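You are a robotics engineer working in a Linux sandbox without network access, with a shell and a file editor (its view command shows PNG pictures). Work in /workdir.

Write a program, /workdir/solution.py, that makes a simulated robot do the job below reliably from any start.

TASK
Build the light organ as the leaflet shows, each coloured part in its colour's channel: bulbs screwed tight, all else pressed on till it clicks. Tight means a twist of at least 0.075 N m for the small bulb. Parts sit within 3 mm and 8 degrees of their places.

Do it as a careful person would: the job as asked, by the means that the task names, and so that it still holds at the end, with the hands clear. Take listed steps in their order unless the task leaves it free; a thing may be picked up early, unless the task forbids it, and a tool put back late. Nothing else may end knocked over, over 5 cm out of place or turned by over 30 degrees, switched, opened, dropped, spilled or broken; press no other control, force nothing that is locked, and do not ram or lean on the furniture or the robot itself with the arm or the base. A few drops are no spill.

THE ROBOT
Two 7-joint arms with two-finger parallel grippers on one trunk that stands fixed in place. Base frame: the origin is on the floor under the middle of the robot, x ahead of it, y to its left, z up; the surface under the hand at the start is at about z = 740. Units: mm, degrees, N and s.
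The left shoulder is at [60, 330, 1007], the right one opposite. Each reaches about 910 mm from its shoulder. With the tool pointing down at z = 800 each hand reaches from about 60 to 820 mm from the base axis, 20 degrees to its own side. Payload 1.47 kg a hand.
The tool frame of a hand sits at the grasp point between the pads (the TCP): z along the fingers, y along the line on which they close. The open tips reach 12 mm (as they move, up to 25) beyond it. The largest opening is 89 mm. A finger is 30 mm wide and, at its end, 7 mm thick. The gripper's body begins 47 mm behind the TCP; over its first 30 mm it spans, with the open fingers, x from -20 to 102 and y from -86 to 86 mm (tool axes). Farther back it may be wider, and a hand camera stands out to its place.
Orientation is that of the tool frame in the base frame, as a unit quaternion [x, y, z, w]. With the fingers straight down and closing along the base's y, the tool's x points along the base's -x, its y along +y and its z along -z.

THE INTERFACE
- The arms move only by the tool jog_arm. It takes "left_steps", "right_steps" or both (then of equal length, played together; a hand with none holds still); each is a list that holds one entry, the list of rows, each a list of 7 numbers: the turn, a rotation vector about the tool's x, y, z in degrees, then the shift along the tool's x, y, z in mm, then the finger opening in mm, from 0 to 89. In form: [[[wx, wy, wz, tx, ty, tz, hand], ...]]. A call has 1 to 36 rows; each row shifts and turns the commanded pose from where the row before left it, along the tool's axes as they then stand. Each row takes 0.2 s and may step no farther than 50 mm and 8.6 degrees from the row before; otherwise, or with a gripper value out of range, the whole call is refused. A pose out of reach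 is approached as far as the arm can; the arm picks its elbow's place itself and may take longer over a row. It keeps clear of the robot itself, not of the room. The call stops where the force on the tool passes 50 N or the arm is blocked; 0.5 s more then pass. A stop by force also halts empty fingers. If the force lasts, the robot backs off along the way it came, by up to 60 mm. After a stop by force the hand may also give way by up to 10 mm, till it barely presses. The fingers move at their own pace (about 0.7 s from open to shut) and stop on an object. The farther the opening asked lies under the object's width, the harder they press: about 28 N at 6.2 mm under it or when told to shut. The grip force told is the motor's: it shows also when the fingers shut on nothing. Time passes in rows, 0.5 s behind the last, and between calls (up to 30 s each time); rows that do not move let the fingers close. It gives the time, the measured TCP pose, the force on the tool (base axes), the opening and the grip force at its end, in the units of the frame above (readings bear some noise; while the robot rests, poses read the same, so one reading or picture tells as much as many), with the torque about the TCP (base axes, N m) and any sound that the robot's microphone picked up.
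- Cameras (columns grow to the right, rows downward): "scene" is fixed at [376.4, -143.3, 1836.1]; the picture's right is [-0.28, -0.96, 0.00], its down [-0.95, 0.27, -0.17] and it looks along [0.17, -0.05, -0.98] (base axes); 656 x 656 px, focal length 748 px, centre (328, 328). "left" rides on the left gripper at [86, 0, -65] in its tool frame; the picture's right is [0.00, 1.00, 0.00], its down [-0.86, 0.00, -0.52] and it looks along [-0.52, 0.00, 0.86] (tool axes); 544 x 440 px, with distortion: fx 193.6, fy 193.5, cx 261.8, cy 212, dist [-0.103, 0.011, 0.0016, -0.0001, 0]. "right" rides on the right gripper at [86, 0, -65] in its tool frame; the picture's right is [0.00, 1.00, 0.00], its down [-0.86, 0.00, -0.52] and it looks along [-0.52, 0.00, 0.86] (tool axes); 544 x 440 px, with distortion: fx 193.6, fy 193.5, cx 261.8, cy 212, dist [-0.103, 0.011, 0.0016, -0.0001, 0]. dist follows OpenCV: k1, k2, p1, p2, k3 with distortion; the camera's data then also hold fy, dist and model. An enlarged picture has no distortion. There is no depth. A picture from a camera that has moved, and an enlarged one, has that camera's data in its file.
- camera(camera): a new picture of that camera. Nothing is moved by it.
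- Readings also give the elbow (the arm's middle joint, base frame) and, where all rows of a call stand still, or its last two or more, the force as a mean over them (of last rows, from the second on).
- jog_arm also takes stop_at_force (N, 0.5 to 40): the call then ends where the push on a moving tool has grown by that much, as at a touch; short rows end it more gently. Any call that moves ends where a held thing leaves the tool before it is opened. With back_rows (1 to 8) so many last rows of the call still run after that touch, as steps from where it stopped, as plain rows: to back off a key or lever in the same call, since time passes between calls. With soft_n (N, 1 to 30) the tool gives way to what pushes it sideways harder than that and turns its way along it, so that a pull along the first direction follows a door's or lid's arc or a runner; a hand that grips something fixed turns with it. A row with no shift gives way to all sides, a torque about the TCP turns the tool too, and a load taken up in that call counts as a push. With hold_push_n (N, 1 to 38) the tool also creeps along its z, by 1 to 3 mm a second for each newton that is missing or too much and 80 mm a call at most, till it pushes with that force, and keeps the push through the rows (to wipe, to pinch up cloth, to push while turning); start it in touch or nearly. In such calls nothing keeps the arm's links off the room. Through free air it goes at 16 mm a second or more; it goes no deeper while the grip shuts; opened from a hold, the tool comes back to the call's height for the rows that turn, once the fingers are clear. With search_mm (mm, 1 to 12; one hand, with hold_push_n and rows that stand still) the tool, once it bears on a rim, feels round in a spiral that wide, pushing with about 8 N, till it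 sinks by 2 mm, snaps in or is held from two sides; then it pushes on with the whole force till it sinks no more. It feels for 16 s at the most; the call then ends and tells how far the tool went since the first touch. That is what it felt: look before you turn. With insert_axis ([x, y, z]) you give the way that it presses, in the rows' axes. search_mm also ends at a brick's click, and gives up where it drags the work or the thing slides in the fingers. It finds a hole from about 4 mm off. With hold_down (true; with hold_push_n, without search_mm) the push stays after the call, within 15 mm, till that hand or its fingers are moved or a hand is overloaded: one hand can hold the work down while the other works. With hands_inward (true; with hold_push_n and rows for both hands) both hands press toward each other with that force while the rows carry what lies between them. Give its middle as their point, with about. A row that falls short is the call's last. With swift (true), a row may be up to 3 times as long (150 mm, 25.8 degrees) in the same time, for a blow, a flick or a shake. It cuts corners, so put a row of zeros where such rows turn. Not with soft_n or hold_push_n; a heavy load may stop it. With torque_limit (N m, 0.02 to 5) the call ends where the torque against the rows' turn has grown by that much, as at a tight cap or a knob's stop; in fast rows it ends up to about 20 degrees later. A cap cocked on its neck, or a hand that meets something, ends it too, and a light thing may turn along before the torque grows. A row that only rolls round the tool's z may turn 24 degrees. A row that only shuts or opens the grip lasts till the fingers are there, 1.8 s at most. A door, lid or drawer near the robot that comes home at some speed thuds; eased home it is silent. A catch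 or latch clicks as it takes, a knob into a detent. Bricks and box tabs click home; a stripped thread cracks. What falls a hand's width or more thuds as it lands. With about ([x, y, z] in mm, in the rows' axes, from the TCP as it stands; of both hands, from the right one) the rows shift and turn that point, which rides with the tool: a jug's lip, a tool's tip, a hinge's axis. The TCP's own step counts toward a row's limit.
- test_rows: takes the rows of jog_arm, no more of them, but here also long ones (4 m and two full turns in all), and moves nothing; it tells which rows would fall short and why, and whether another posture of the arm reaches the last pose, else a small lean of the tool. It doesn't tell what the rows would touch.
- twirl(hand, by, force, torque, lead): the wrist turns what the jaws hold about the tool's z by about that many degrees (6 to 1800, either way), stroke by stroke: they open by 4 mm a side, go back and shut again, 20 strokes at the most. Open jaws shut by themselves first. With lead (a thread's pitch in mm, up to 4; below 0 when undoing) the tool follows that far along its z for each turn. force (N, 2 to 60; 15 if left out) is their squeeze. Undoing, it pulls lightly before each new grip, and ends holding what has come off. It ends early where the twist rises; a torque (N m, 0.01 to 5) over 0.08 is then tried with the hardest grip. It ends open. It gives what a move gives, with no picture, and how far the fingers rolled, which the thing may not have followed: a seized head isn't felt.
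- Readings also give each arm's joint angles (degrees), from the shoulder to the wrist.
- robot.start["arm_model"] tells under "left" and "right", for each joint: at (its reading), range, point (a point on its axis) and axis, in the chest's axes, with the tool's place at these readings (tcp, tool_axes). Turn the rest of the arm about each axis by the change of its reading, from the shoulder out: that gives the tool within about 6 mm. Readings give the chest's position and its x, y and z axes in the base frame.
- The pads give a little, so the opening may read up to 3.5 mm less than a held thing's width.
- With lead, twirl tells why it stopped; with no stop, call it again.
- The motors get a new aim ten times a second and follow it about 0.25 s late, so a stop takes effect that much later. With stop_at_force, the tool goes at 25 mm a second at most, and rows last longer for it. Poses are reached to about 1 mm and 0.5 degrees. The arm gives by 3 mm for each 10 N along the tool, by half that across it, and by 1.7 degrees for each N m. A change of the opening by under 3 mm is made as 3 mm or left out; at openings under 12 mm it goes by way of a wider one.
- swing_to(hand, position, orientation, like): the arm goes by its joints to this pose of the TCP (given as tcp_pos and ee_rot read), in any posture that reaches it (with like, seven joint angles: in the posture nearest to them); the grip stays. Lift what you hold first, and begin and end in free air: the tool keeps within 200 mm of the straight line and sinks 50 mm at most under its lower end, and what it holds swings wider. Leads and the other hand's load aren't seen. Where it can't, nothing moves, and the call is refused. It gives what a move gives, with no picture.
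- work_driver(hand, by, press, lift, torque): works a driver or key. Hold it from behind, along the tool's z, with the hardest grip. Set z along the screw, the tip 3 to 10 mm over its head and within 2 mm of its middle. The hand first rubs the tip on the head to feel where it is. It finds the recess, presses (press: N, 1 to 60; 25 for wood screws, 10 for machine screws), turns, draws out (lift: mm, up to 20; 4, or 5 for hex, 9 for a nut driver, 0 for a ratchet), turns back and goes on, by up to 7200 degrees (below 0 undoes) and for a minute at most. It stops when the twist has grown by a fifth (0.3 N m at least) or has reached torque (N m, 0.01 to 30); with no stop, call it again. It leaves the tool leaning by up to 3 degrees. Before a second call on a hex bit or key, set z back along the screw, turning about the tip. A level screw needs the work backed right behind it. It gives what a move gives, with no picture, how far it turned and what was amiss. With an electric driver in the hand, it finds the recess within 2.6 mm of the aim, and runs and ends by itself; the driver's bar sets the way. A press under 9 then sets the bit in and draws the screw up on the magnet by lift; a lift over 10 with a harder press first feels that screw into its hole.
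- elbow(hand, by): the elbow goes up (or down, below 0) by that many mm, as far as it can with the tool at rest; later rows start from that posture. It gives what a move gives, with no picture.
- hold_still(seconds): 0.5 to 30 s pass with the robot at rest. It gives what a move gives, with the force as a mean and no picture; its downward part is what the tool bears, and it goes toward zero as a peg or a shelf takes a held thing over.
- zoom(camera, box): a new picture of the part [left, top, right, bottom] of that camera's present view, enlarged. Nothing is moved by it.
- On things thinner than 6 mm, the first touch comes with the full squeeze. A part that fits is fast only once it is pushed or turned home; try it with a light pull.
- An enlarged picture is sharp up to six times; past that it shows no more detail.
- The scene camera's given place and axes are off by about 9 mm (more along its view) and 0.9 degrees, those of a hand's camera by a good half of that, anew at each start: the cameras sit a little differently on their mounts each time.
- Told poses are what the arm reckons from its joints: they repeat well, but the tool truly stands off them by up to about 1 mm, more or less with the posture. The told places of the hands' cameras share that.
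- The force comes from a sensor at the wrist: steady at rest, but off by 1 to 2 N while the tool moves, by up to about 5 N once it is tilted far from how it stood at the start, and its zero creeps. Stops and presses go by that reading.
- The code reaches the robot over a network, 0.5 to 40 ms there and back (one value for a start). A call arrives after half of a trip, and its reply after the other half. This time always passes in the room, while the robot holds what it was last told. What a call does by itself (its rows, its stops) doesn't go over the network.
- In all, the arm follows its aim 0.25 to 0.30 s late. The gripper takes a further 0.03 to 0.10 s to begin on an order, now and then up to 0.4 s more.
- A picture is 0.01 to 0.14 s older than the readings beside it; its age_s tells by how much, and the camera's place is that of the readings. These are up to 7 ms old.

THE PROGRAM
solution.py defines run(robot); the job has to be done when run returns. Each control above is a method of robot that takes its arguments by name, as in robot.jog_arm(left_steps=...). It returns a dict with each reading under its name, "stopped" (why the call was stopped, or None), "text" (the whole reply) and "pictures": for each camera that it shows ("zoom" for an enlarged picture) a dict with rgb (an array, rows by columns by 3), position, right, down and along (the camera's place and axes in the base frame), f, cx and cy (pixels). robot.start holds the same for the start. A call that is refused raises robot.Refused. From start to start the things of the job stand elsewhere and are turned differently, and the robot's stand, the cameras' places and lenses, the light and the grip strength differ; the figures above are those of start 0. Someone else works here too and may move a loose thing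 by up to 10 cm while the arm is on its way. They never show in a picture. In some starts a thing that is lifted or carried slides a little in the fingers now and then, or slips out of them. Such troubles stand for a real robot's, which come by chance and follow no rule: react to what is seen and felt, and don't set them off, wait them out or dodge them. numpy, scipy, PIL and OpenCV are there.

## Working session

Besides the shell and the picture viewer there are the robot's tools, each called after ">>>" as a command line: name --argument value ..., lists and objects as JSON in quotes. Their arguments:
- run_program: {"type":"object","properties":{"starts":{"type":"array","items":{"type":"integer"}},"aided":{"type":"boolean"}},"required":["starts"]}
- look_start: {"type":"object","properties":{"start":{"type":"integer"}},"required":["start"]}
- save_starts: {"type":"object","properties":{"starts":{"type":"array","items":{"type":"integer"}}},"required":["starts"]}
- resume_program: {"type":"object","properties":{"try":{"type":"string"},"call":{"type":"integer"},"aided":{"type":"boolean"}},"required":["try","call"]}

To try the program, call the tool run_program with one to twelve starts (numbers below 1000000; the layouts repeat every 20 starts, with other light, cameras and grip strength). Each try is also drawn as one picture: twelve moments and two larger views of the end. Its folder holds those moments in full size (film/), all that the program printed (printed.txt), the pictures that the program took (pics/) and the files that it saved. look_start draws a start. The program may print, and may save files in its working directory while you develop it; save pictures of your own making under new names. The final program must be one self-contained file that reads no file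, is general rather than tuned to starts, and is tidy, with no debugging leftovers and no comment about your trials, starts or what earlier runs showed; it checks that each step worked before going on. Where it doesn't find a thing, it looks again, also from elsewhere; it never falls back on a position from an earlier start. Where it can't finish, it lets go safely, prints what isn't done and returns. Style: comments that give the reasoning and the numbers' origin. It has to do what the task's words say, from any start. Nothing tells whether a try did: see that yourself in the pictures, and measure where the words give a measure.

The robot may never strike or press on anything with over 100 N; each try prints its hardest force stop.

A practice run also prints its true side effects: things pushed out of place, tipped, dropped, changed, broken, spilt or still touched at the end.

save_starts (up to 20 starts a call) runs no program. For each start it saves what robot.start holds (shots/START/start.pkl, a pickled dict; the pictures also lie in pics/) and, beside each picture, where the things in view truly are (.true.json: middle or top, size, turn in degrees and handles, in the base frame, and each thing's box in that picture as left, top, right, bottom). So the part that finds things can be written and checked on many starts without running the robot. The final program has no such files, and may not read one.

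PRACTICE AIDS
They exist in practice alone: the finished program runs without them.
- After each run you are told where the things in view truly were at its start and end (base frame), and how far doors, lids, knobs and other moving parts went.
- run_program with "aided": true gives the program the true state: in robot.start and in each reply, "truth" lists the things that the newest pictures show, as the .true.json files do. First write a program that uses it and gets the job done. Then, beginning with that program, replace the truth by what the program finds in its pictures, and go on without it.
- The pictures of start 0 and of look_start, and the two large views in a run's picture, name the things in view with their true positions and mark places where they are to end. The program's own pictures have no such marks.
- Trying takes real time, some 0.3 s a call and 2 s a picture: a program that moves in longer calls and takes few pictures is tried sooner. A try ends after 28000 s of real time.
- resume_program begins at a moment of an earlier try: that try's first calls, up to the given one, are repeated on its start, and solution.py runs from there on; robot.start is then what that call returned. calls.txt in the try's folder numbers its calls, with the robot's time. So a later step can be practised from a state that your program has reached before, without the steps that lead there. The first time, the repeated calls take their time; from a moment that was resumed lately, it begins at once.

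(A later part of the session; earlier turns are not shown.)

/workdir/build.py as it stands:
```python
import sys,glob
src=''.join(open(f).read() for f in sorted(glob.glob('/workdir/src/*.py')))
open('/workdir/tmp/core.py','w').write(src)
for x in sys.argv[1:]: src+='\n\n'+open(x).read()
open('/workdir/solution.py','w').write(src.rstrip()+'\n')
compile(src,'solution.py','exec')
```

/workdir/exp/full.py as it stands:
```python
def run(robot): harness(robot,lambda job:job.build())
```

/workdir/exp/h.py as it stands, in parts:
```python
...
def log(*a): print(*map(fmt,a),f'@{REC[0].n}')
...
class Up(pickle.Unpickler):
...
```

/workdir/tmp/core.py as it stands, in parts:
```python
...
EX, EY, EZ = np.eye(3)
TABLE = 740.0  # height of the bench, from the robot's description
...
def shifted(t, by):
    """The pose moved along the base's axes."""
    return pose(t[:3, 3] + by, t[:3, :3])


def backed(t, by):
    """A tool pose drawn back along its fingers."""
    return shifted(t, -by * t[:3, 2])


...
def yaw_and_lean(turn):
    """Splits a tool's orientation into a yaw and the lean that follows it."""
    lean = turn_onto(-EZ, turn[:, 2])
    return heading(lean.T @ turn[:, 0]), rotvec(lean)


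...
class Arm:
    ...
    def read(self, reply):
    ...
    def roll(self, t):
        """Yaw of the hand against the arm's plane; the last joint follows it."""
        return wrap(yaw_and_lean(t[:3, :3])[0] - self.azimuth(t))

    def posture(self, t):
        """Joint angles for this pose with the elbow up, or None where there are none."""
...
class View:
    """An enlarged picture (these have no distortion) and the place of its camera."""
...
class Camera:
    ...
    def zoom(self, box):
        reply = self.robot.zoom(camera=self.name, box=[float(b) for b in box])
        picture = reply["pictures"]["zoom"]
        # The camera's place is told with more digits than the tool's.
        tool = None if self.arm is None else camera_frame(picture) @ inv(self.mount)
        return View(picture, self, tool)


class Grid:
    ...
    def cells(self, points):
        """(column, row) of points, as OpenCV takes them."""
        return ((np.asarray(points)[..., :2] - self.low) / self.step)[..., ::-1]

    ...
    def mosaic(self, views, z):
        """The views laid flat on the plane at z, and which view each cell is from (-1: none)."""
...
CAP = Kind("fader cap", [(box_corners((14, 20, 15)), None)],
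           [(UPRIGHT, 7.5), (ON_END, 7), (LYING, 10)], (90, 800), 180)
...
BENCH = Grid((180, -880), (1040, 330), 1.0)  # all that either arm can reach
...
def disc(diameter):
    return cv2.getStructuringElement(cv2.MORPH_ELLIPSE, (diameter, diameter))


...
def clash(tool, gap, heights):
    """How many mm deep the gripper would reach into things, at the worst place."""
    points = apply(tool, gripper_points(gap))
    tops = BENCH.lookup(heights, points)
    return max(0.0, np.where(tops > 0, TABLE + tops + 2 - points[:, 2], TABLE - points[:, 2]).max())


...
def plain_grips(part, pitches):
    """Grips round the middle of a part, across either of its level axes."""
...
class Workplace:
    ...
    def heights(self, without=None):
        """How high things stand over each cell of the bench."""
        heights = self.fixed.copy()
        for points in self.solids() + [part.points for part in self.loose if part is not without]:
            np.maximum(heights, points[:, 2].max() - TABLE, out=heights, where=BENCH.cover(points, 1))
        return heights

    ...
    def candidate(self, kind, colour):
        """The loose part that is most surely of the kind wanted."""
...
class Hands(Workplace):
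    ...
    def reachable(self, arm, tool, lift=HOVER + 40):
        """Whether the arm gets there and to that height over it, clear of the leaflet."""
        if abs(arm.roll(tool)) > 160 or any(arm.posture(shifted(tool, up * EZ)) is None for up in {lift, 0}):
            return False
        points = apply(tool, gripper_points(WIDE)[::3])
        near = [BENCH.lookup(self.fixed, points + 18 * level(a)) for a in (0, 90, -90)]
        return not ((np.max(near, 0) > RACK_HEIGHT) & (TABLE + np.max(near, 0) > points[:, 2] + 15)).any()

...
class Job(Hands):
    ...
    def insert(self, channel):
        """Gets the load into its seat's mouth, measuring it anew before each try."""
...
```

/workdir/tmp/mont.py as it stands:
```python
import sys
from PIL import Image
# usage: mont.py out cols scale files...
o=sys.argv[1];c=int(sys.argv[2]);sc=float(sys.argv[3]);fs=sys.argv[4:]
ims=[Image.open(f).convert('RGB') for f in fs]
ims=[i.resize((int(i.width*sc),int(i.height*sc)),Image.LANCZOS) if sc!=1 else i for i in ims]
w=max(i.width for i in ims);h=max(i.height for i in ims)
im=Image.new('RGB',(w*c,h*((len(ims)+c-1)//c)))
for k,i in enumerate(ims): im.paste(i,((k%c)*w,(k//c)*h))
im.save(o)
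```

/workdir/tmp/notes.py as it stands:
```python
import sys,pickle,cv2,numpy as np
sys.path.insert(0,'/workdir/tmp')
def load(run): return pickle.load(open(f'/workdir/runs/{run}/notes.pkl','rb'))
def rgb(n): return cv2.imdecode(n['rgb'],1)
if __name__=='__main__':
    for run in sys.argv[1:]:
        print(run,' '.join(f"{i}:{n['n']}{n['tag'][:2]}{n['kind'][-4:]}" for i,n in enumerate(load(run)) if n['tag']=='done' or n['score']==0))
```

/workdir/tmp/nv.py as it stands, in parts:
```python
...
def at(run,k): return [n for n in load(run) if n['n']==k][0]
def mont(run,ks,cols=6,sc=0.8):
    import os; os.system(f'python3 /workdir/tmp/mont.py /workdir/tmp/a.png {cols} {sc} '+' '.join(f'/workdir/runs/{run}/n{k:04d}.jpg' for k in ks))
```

```bash
cd /workdir && cat tmp/nv.py; grep -n -A8 "^filter card" runs/014_start4/log.txt | grep -v "^--" | sed -n 1,50p | cut -c1-150; ls runs/014_start4/state*; nproc; free -g | head -2
```

```text
from notes import *
from core import *
np.set_printoptions(suppress=True,precision=2,linewidth=200)
KINDS={k.name:k for k in SEATS}
class Cam:
    error=np.eye(4)
def view(n):
    v=View.__new__(View); v.camera=Cam(); v.camera.name=n['cam']; v.tool=n['tool']; v.told=n['frame']; v.f=n['f']; v.middle=n['middle']
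    v.rgb=rgb(n).astype(np.float32); v.size=np.array(v.rgb.shape[1::-1]); v.smooth=cv2.GaussianBlur(v.rgb,(0,0),0.8); return v
def part(n): return Part(KINDS[n['kind']],n['colour'],n['pose'],n['score'])
def at(run,k): return [n for n in load(run) if n['n']==k][0]
def mont(run,ks,cols=6,sc=0.8):
    import os; os.system(f'python3 /workdir/tmp/mont.py /workdir/tmp/a.png {cols} {sc} '+' '.join(f'/workdir/runs/{run}/n{k:04d}.jpg' for k in ks))
184:filter card 0 t=1261.0 @718
185-  fetch right 10 clash 0 @721
186-  SETBACK the fingers closed to 24.5 mm instead of 42 @725
187-  survey 1 [-0.2 1.4 0.0] @743
188:filter card 0 t=1293.5 @743
189-  fetch right 10 clash 0 @747
190-  load l by r 0.92 [-0.8 -0.0 0.9] [0.1 1.6 0.0] @766
191-  load r by l 0.85 [-0.2 0.0 1.5] [-0.0 0.4 0.0] @773
192-  load r by r 0.81 [0.2 -0.2 0.1] [-0.5 -1.1 -0.1] @774
193-  board 1 [0.7 0.5 -0.1] 0.02 @777
194-  board 0.9 [0.2 0.2 -0.3] -0.03 @780
195-  load r by r 0.81 [0.0 -0.1 0.3] [-0.2 0.2 -0.2] @781
196-   over [0.0 0.6] 37.73 [0.0 0.0 0.0] @785
202:filter card 1 t=1437.3 @821
203-  fetch right 0 clash 25.06 @823
204-  touched 14.64 @825
205-  SETBACK the fingers met something on their way down @825
206-  survey 1 [0.9 0.7 -0.0] @843
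207:filter card 1 t=1462.3 @843
208-  fetch right 0 clash 25.06 @845
209-  touched 14.44 @849
210-  SETBACK the fingers met something on their way down @849
211-  survey 1 [-0.0 -0.0 -0.0] @867
212:filter card 1 t=1491.2 @867
213-  fetch right 0 clash 25.06 @869
214-  touched 14.64 @871
215-  SETBACK the fingers met something on their way down @871
216-  survey 1 [0.0 -0.0 -0.0] @889
217:filter card 1 t=1517.7 @889
218-  fetch right 0 clash 25.06 @891
219-  touched 14.34 @895
220-  SETBACK the fingers met something on their way down @895
221-  survey 1 [-0.0 0.0 0.0] @913
222:filter card 1 t=1546.7 @913
223-  fetch right 0 clash 25.06 @915
224-  touched 14.44 @918
225-  SETBACK the fingers met something on their way down @918
226-  survey 1 [-0.0 0.0 -0.0] @936
227:filter card 2 t=1575.5 @936
228-  fetch right 0 clash 0 @938
229-  load l by r 0.95 [-0.0 -0.0 0.4] [0.1 1.2 0.0] @959
230-  load r by l 0.87 [-1.0 0.1 0.1] [0.0 0.5 -0.1] @967
231-  load r by r 0.79 [0.7 -0.2 0.6] [-0.2 -0.8 -0.2] @968
232-  board 0.97 [0.9 0.9 -0.0] 0.02 @971
233-  board 1 [0.1 0.3 -0.4] -0.03 @974
234-  load r by r 0.8 [-0.0 -0.1 0.3] [-0.1 0.2 -0.2] @975
235-   over [0.1 0.2] 37.48 [0.0 0.0 0.0] @979
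runs/014_start4/state1009.z
runs/014_start4/state1069.z
runs/014_start4/state110.z
runs/014_start4/state1142.z
runs/014_start4/state1202.z
runs/014_start4/state1236.z
runs/014_start4/state1270.z
runs/014_start4/state143.z
runs/014_start4/state193.z
runs/014_start4/state279.z
runs/014_start4/state34.z
runs/014_start4/state354.z
runs/014_start4/state419.z
runs/014_start4/state457.z
runs/014_start4/state505.z
runs/014_start4/state542.z
runs/014_start4/state597.z
runs/014_start4/state657.z
runs/014_start4/state718.z
runs/014_start4/state743.z
runs/014_start4/state821.z
runs/014_start4/state843.z
runs/014_start4/state867.z
runs/014_start4/state889.z
runs/014_start4/state913.z
runs/014_start4/state936.z
2
               total        used        free      shared  buff/cache   available
Mem:               3           0           3           0           0           3
```

```bash
cd /workdir && cat > tmp/st.py <<'E'
import sys; sys.path.insert(0,'/workdir/tmp')
exec(open('/workdir/tmp/core.py').read()); exec(open('/workdir/exp/h.py').read())
np.set_printoptions(suppress=True,precision=2,linewidth=200)
class Dummy: n=0;t=0
REC[0]=Dummy()
def state(run,n): return Up(io.BytesIO(zlib.decompress(open(f'/workdir/runs/{run}/state{n}.z','rb').read()))).load()
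def showmap(job,c,r=120,fn='/workdir/tmp/b.png'):
    h=job.heights(); col,row=BENCH.cells(np.array(c)).astype(int)
    im=np.clip(h*4,0,255).astype(np.uint8)[max(0,row-r):row+r,max(0,col-r):col+r][::-1,::-1]
    cv2.imwrite(fn,cv2.resize(im,None,fx=2,fy=2,interpolation=cv2.INTER_NEAREST))
E
cat > tmp/t9.py <<'E'
exec(open('/workdir/tmp/st.py').read())
job=state('014_start3',411); p=job.candidate(CAP,'red'); print(p.pose)
showmap(job,p.centre)
h=job.heights(p)
for g in plain_grips(p,(0,10,20,30,40,50,-10,-20,-30)):
    y,l=yaw_and_lean(g.tool[:3,:3]); a=job.right
    print(round(y),l.round(),round(a.roll(g.tool)),[a.posture(shifted(g.tool,u*EZ)) is not None for u in (0,70,110)],round(clash(g.tool,g.opening,h),1),job.reachable(a,g.tool),round(np.linalg.norm(backed(g.tool,247)[:3,3]-a.shoulder)))
E
python3 build.py exp/h.py exp/full.py; python3 tmp/t9.py; cd tmp; python3 -c "
from nv import *
import os
n=at('014_start4',823); print(n['pose'],n['score']); cv2.imwrite('c.png',rgb(n)[...,::-1])
mont('014_start4',[721,747,823],3,1.2)"; ls ../runs/014_start4/pics | wc -l
```

```text
[[   0.73   -0.69    0.    870.1 ]
 [   0.69    0.73   -0.   -505.16]
 [   0.      0.      1.    747.5 ]
 [   0.      0.      0.      1.  ]]
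44 [0. 0. 0.] 56 [False, False, False] 189.3 False 829
-136 [0. 0. 0.] -124 [False, False, False] 73.3 False 829
134 [0. 0. 0.] 146 [False, False, False] 131.1 False 829
-46 [0. 0. 0.] -34 [False, False, False] 131.1 False 829
44 [ 7. -7.  0.] 59 [False, False, False] 152.4 False 804
-136 [-7.  7.  0.] -127 [False, False, False] 127.8 False 856
134 [7. 7. 0.] 147 [False, False, False] 129.8 False 868
-46 [-7. -7.  0.] -36 [False, False, False] 126.1 False 791
44 [ 14. -15.   0.] 61 [False, False, False] 112.6 False 784
-136 [-14.  15.   0.] -129 [False, False, False] 159.7 False 880
134 [15. 14.  0.] 149 [False, False, False] 122.2 False 901
-46 [-15. -14.   0.] -38 [False, False, False] 127.8 False 759
44 [ 21. -22.   0.] 64 [False, False, False] 58.1 False 765
-136 [-21.  22.   0.] -131 [False, False, False] 213.1 False 906
134 [22. 21.  0.] 150 [False, False, False] 0.0 False 936
-46 [-22. -21.   0.] -40 [False, False, False] 117.9 False 728
44 [ 28. -29.   0.] 66 [False, False, False] 3.6 False 750
-136 [-28.  29.   0.] -133 [False, False, False] 249.3 False 933
134 [29. 28.  0.] 151 [False, False, False] 0.0 False 970
-46 [-29. -28.   0.] -42 [True, True, True] 108.1 False 701
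44 [ 34. -36.   0.] 69 [False, False, False] 0.0 False 740
-136 [-34.  36.   0.] -134 [False, False, False] 277.1 False 957
134 [36. 34.  0.] 152 [False, False, False] 0.0 False 1002
-46 [-36. -34.   0.] -44 [True, True, True] 100.3 False 679
44 [-7.  7.  0.] 53 [False, False, False] 217.8 False 856
-136 [ 7. -7.  0.] -121 [False, False, False] 15.0 False 804
134 [-7. -7.  0.] 144 [False, False, False] 126.1 False 791
-46 [7. 7. 0.] -33 [False, False, False] 129.8 False 868
44 [-14.  15.   0.] 51 [False, False, False] 237.5 False 880
-136 [ 14. -15.   0.] -119 [False, False, False] 0.0 False 784
134 [-15. -14.   0.] 142 [False, False, False] 127.8 False 759
-46 [15. 14.  0.] -31 [False, False, False] 122.2 False 901
44 [-21.  22.   0.] 49 [False, False, False] 258.3 False 906
-136 [ 21. -22.   0.] -116 [False, False, False] 0.0 False 765
134 [-22. -21.   0.] 140 [False, False, False] 117.9 False 728
-46 [22. 21.  0.] -30 [False, False, False] 33.3 False 936
[[  -0.5     0.09   -0.86  560.62]
 [  -0.86   -0.05    0.5  -398.57]
 [   0.      0.99    0.1   744.9 ]
 [   0.      0.      0.      1.  ]] 0.6558788722348251
572
```

```bash
cd /workdir && python3 -c "
import cv2,numpy as np,glob
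a=cv2.imread('tmp/b.png'); c=cv2.imread('tmp/c.png'); s=cv2.imread('shots/3/pics/000_scene.png') if glob.glob('shots/3/pics/000_scene.png') else cv2.imread(glob.glob('shots/3/**/*scene.png',recursive=True)[0])
f=lambda i:cv2.resize(i,(int(i.shape[1]*480/i.shape[0]),480))
cv2.imwrite('tmp/d.png',np.hstack([f(a),f(s[0:330,250:656]),f(c)]))"
```

```text
(no output)
```

View /workdir/tmp/d.png

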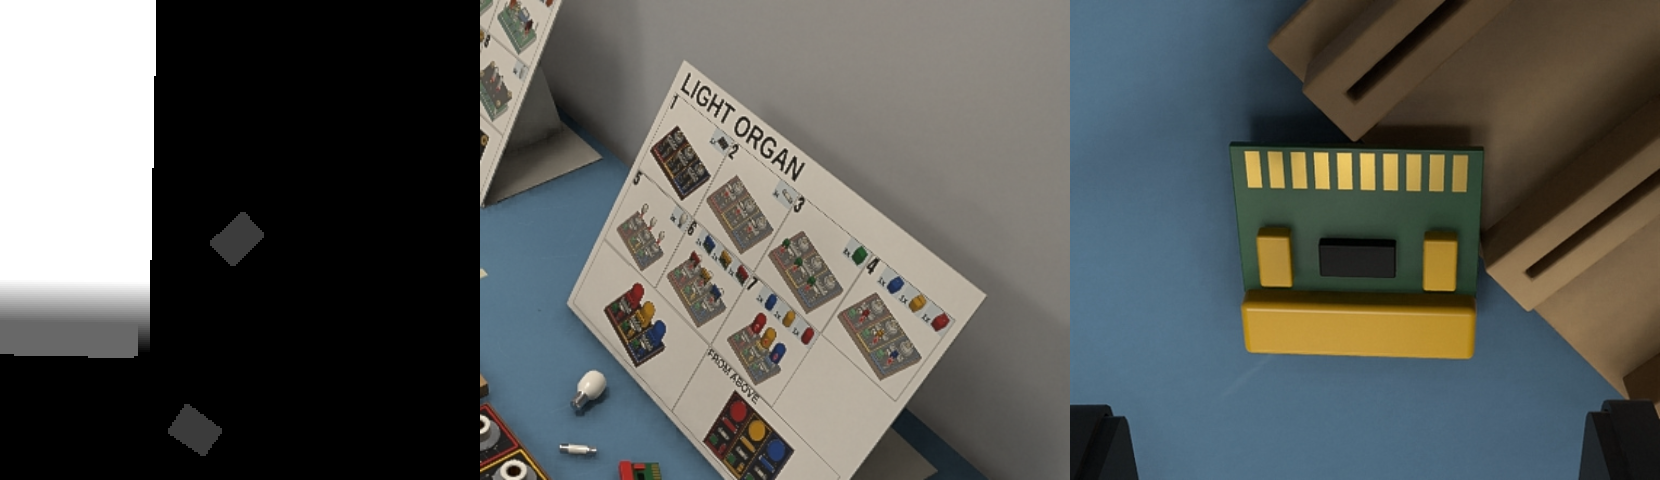

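```bash
cd /workdir && ls runs/014_start3/pics | head -14; cat > tmp/t10.py <<'E'
exec(open('/workdir/tmp/st.py').read())
import json,glob
job=state('014_start3',411)
def V(f,cam):
    d=json.load(open(f.replace('.png','.json'))); d['rgb']=cv2.imread(f)[...,::-1].copy(); return View(d,cam)
fs=sorted(glob.glob('/workdir/runs/014_start3/pics/*zoom.png'))[:9]
vs=[V(f,job.scene) for f in fs]
rgb,_=BENCH.mosaic(vs,TABLE)
h=job.heights()
rgb[cv2.morphologyEx((h>0).astype(np.uint8),cv2.MORPH_GRADIENT,disc(2))>0]=(255,0,255)
cv2.imwrite('/workdir/tmp/d.png',np.clip(rgb*1.2,0,255).astype(np.uint8)[::-1,::-1,::-1])
print(vs[0].frame)
E
python3 tmp/t10.py
```

```text
000_left.json
000_left.png
000_right.json
000_right.png
000_scene.json
000_scene.png
004_zoom.json
004_zoom.png
005_zoom.json
005_zoom.png
006_zoom.json
006_zoom.png
007_zoom.json
007_zoom.png
[[   0.83   -0.45    0.33  357.25]
 [  -0.56   -0.66    0.51 -786.21]
 [  -0.01   -0.61   -0.8  1561.89]
 [   0.      0.      0.      1.  ]]
```

View /workdir/tmp/d.png

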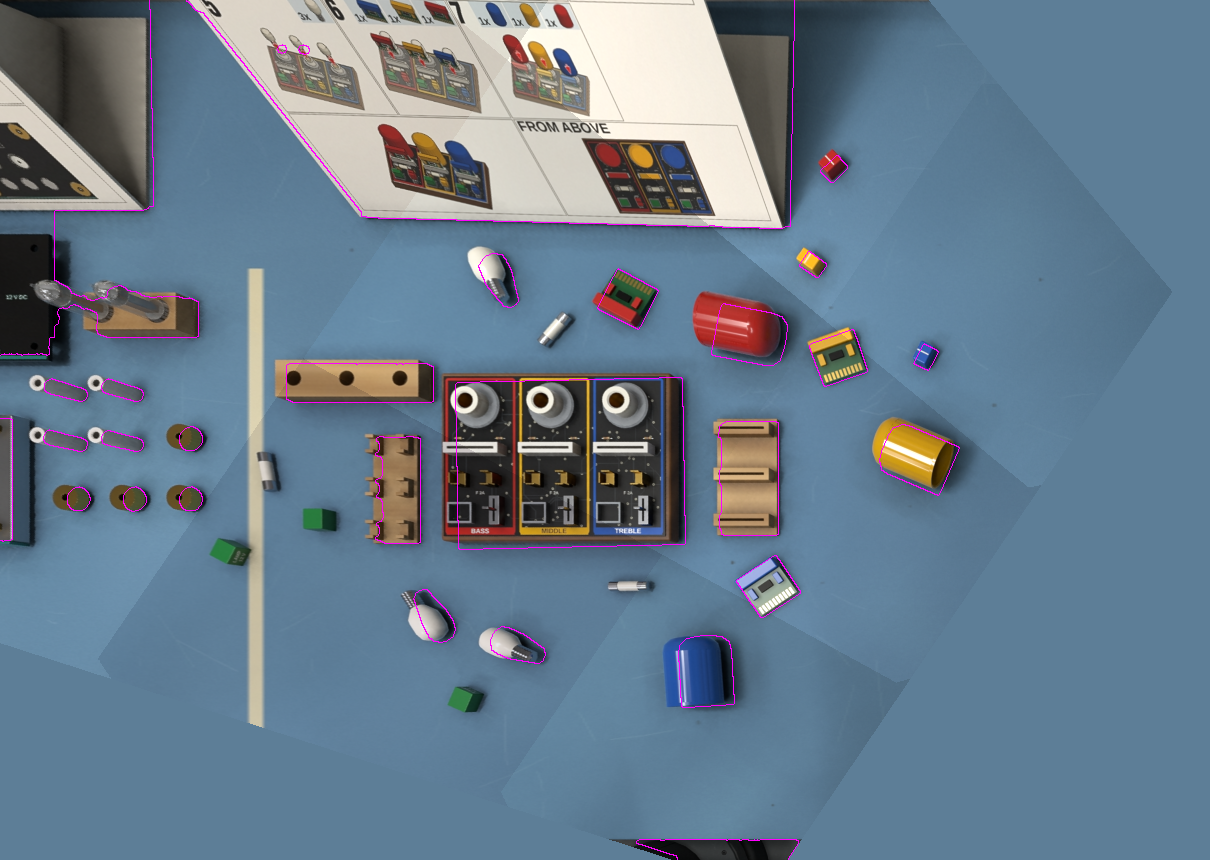

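```bash
cd /workdir/tmp && cat > t11.py <<'E'
from nv import *
import re,collections
sc=collections.defaultdict(list)
for r in ('014_start2','014_start3','014_start4'):
    N=load(r)
    for n in N:
        if n['tag']=='look': sc[n['kind']].append(round(float(n['score']),2))
    out=[]
    for l in open(f'../runs/{r}/log.txt'):
        m=re.match(r'\s+(held \d+ \w+|mouth) \[(\S+) (\S+)\] (\S+).*@(\d+)',l)
        if m:
            k=int(m[5]); n=[n for n in N if n['n']<=k and n['tag']=='load'][-1]
            R=n['tool'][:3,:3]; d=R.T@n['board'][:3,:3]@[float(m[2]),float(m[3]),0]
            out.append(f"{n['kind'][:2]} {d[0]:.1f},{d[1]:.1f}")
    print(r,' | '.join(out))
for k,v in sc.items(): print(k,sorted(v))
E
python3 t11.py; python3 -c "
from nv import *
mont('014_start2',[int(x['n']) for x in load('014_start2') if x['tag']=='look'][:4],4,1.2)"; sed -n 12,30p ../runs/014_start2/log.txt
```

```text
014_start2 re 0.7,0.8 | re 0.3,1.1 | re 0.8,1.3 | fa 0.8,1.7 | fa 1.4,1.3 | fa -0.1,-1.7 | bu 1.3,-1.2 | bu 1.1,-0.9 | bu 1.3,-0.7 | fi 0.7,1.1 | fi 0.9,1.2 | fi 0.7,1.7 | do 1.4,-0.9 | do 1.3,-0.1 | do 1.3,-0.6
014_start3 re 1.0,-1.4 | re 2.7,0.8 | re 2.6,0.6 | fa 2.4,0.7 | fa 2.5,-1.2 | bu 3.1,-0.5 | bu 2.6,-0.5 | bu -1.3,4.5 | fi 2.2,1.0 | fi 1.9,0.8 | fi 1.9,1.0 | do 2.9,-0.6 | do 2.2,-0.4 | do 2.1,-0.5
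014_start4 re 2.7,-1.0 | re 1.8,-0.7 | re 1.9,-0.8 | fa 1.7,0.4 | fa 1.7,-0.4 | fa 1.2,-0.8 | bu -0.3,0.0 | bu 0.0,-0.5 | bu 1.3,0.4 | fi 1.6,-1.0 | fi -1.0,0.4 | do 0.7,1.2 | do 1.4,1.5 | do 1.4,0.7
fuse [0.48, 0.53, 0.56, 0.61, 0.62, 0.65, 0.67, 0.7, 0.71, 0.75, 0.75, 0.75, 0.86]
relay [0.87, 0.92, 0.94, 0.95, 0.95, 0.95, 0.95, 0.95, 0.95, 0.95, 0.95, 0.95, 0.95, 0.95, 0.96, 0.96, 0.96, 0.96, 0.96, 0.97, 0.97, 0.98, 0.98, 0.98, 0.98, 0.98, 0.98, 0.98, 0.98, 0.98, 0.98, 0.99, 0.99, 0.99, 0.99, 0.99]
fader cap [0.61, 0.69, 0.8, 0.81, 0.81, 0.85, 0.85, 0.86, 0.87, 0.87, 0.87, 0.87, 0.88, 0.88, 0.88, 0.91, 0.91, 0.92, 0.94, 0.94, 0.94, 0.95, 0.95]
bulb [0.68, 0.69, 0.7, 0.71, 0.72, 0.72, 0.73, 0.73, 0.73, 0.76, 0.77, 0.77, 0.78, 0.81, 0.87]
filter card [0.63, 0.65, 0.65, 0.66, 0.66, 0.71, 0.72, 0.73, 0.74, 0.74, 0.74, 0.74, 0.76, 0.78, 0.78, 0.78, 0.81, 0.81, 0.83, 0.83, 0.83, 0.89, 0.92, 0.96]
dome [0.51, 0.51, 0.55, 0.68, 0.77, 0.83, 0.86, 0.88, 0.89, 0.9, 0.9, 0.91, 0.91, 0.93, 0.93, 0.94, 0.96, 0.96, 0.96, 0.97, 0.97]
fuse 0 t=44.5 @34
  fetch right 50 clash 10.42 @36
  touched 3.93 @39
  SETBACK the fingers met something on their way down @39
  survey 1 [-0.1 -1.3 -0.0] @57
fuse 0 t=80.7 @57
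  fetch right 50 clash 7.87 @59
  touched 3.43 @61
  SETBACK the fingers met something on their way down @61
  survey 1 [-0.0 -0.2 -0.0] @79
fuse 0 t=114.1 @79
  fetch right 50 clash 7.87 @81
  board 0.99 [0.3 0.2 0.1] -0.33 @99
  board 0.96 [-0.0 -0.1 0.3] 0 @102
  load r by r 0.4 [0.9 0.0 1.1] [0.1 -0.0 -0.1] @103
   over [0.5 -0.2] 20.86 [0.0 0.0 0.0] @104
   touch [0.6 -0.4] 18.86 [0.0 0.2 0.3] @105
   light [0.6 -0.5] 18.77 [1.0 0.2 5.9] @108
   end 28.17 @108
```

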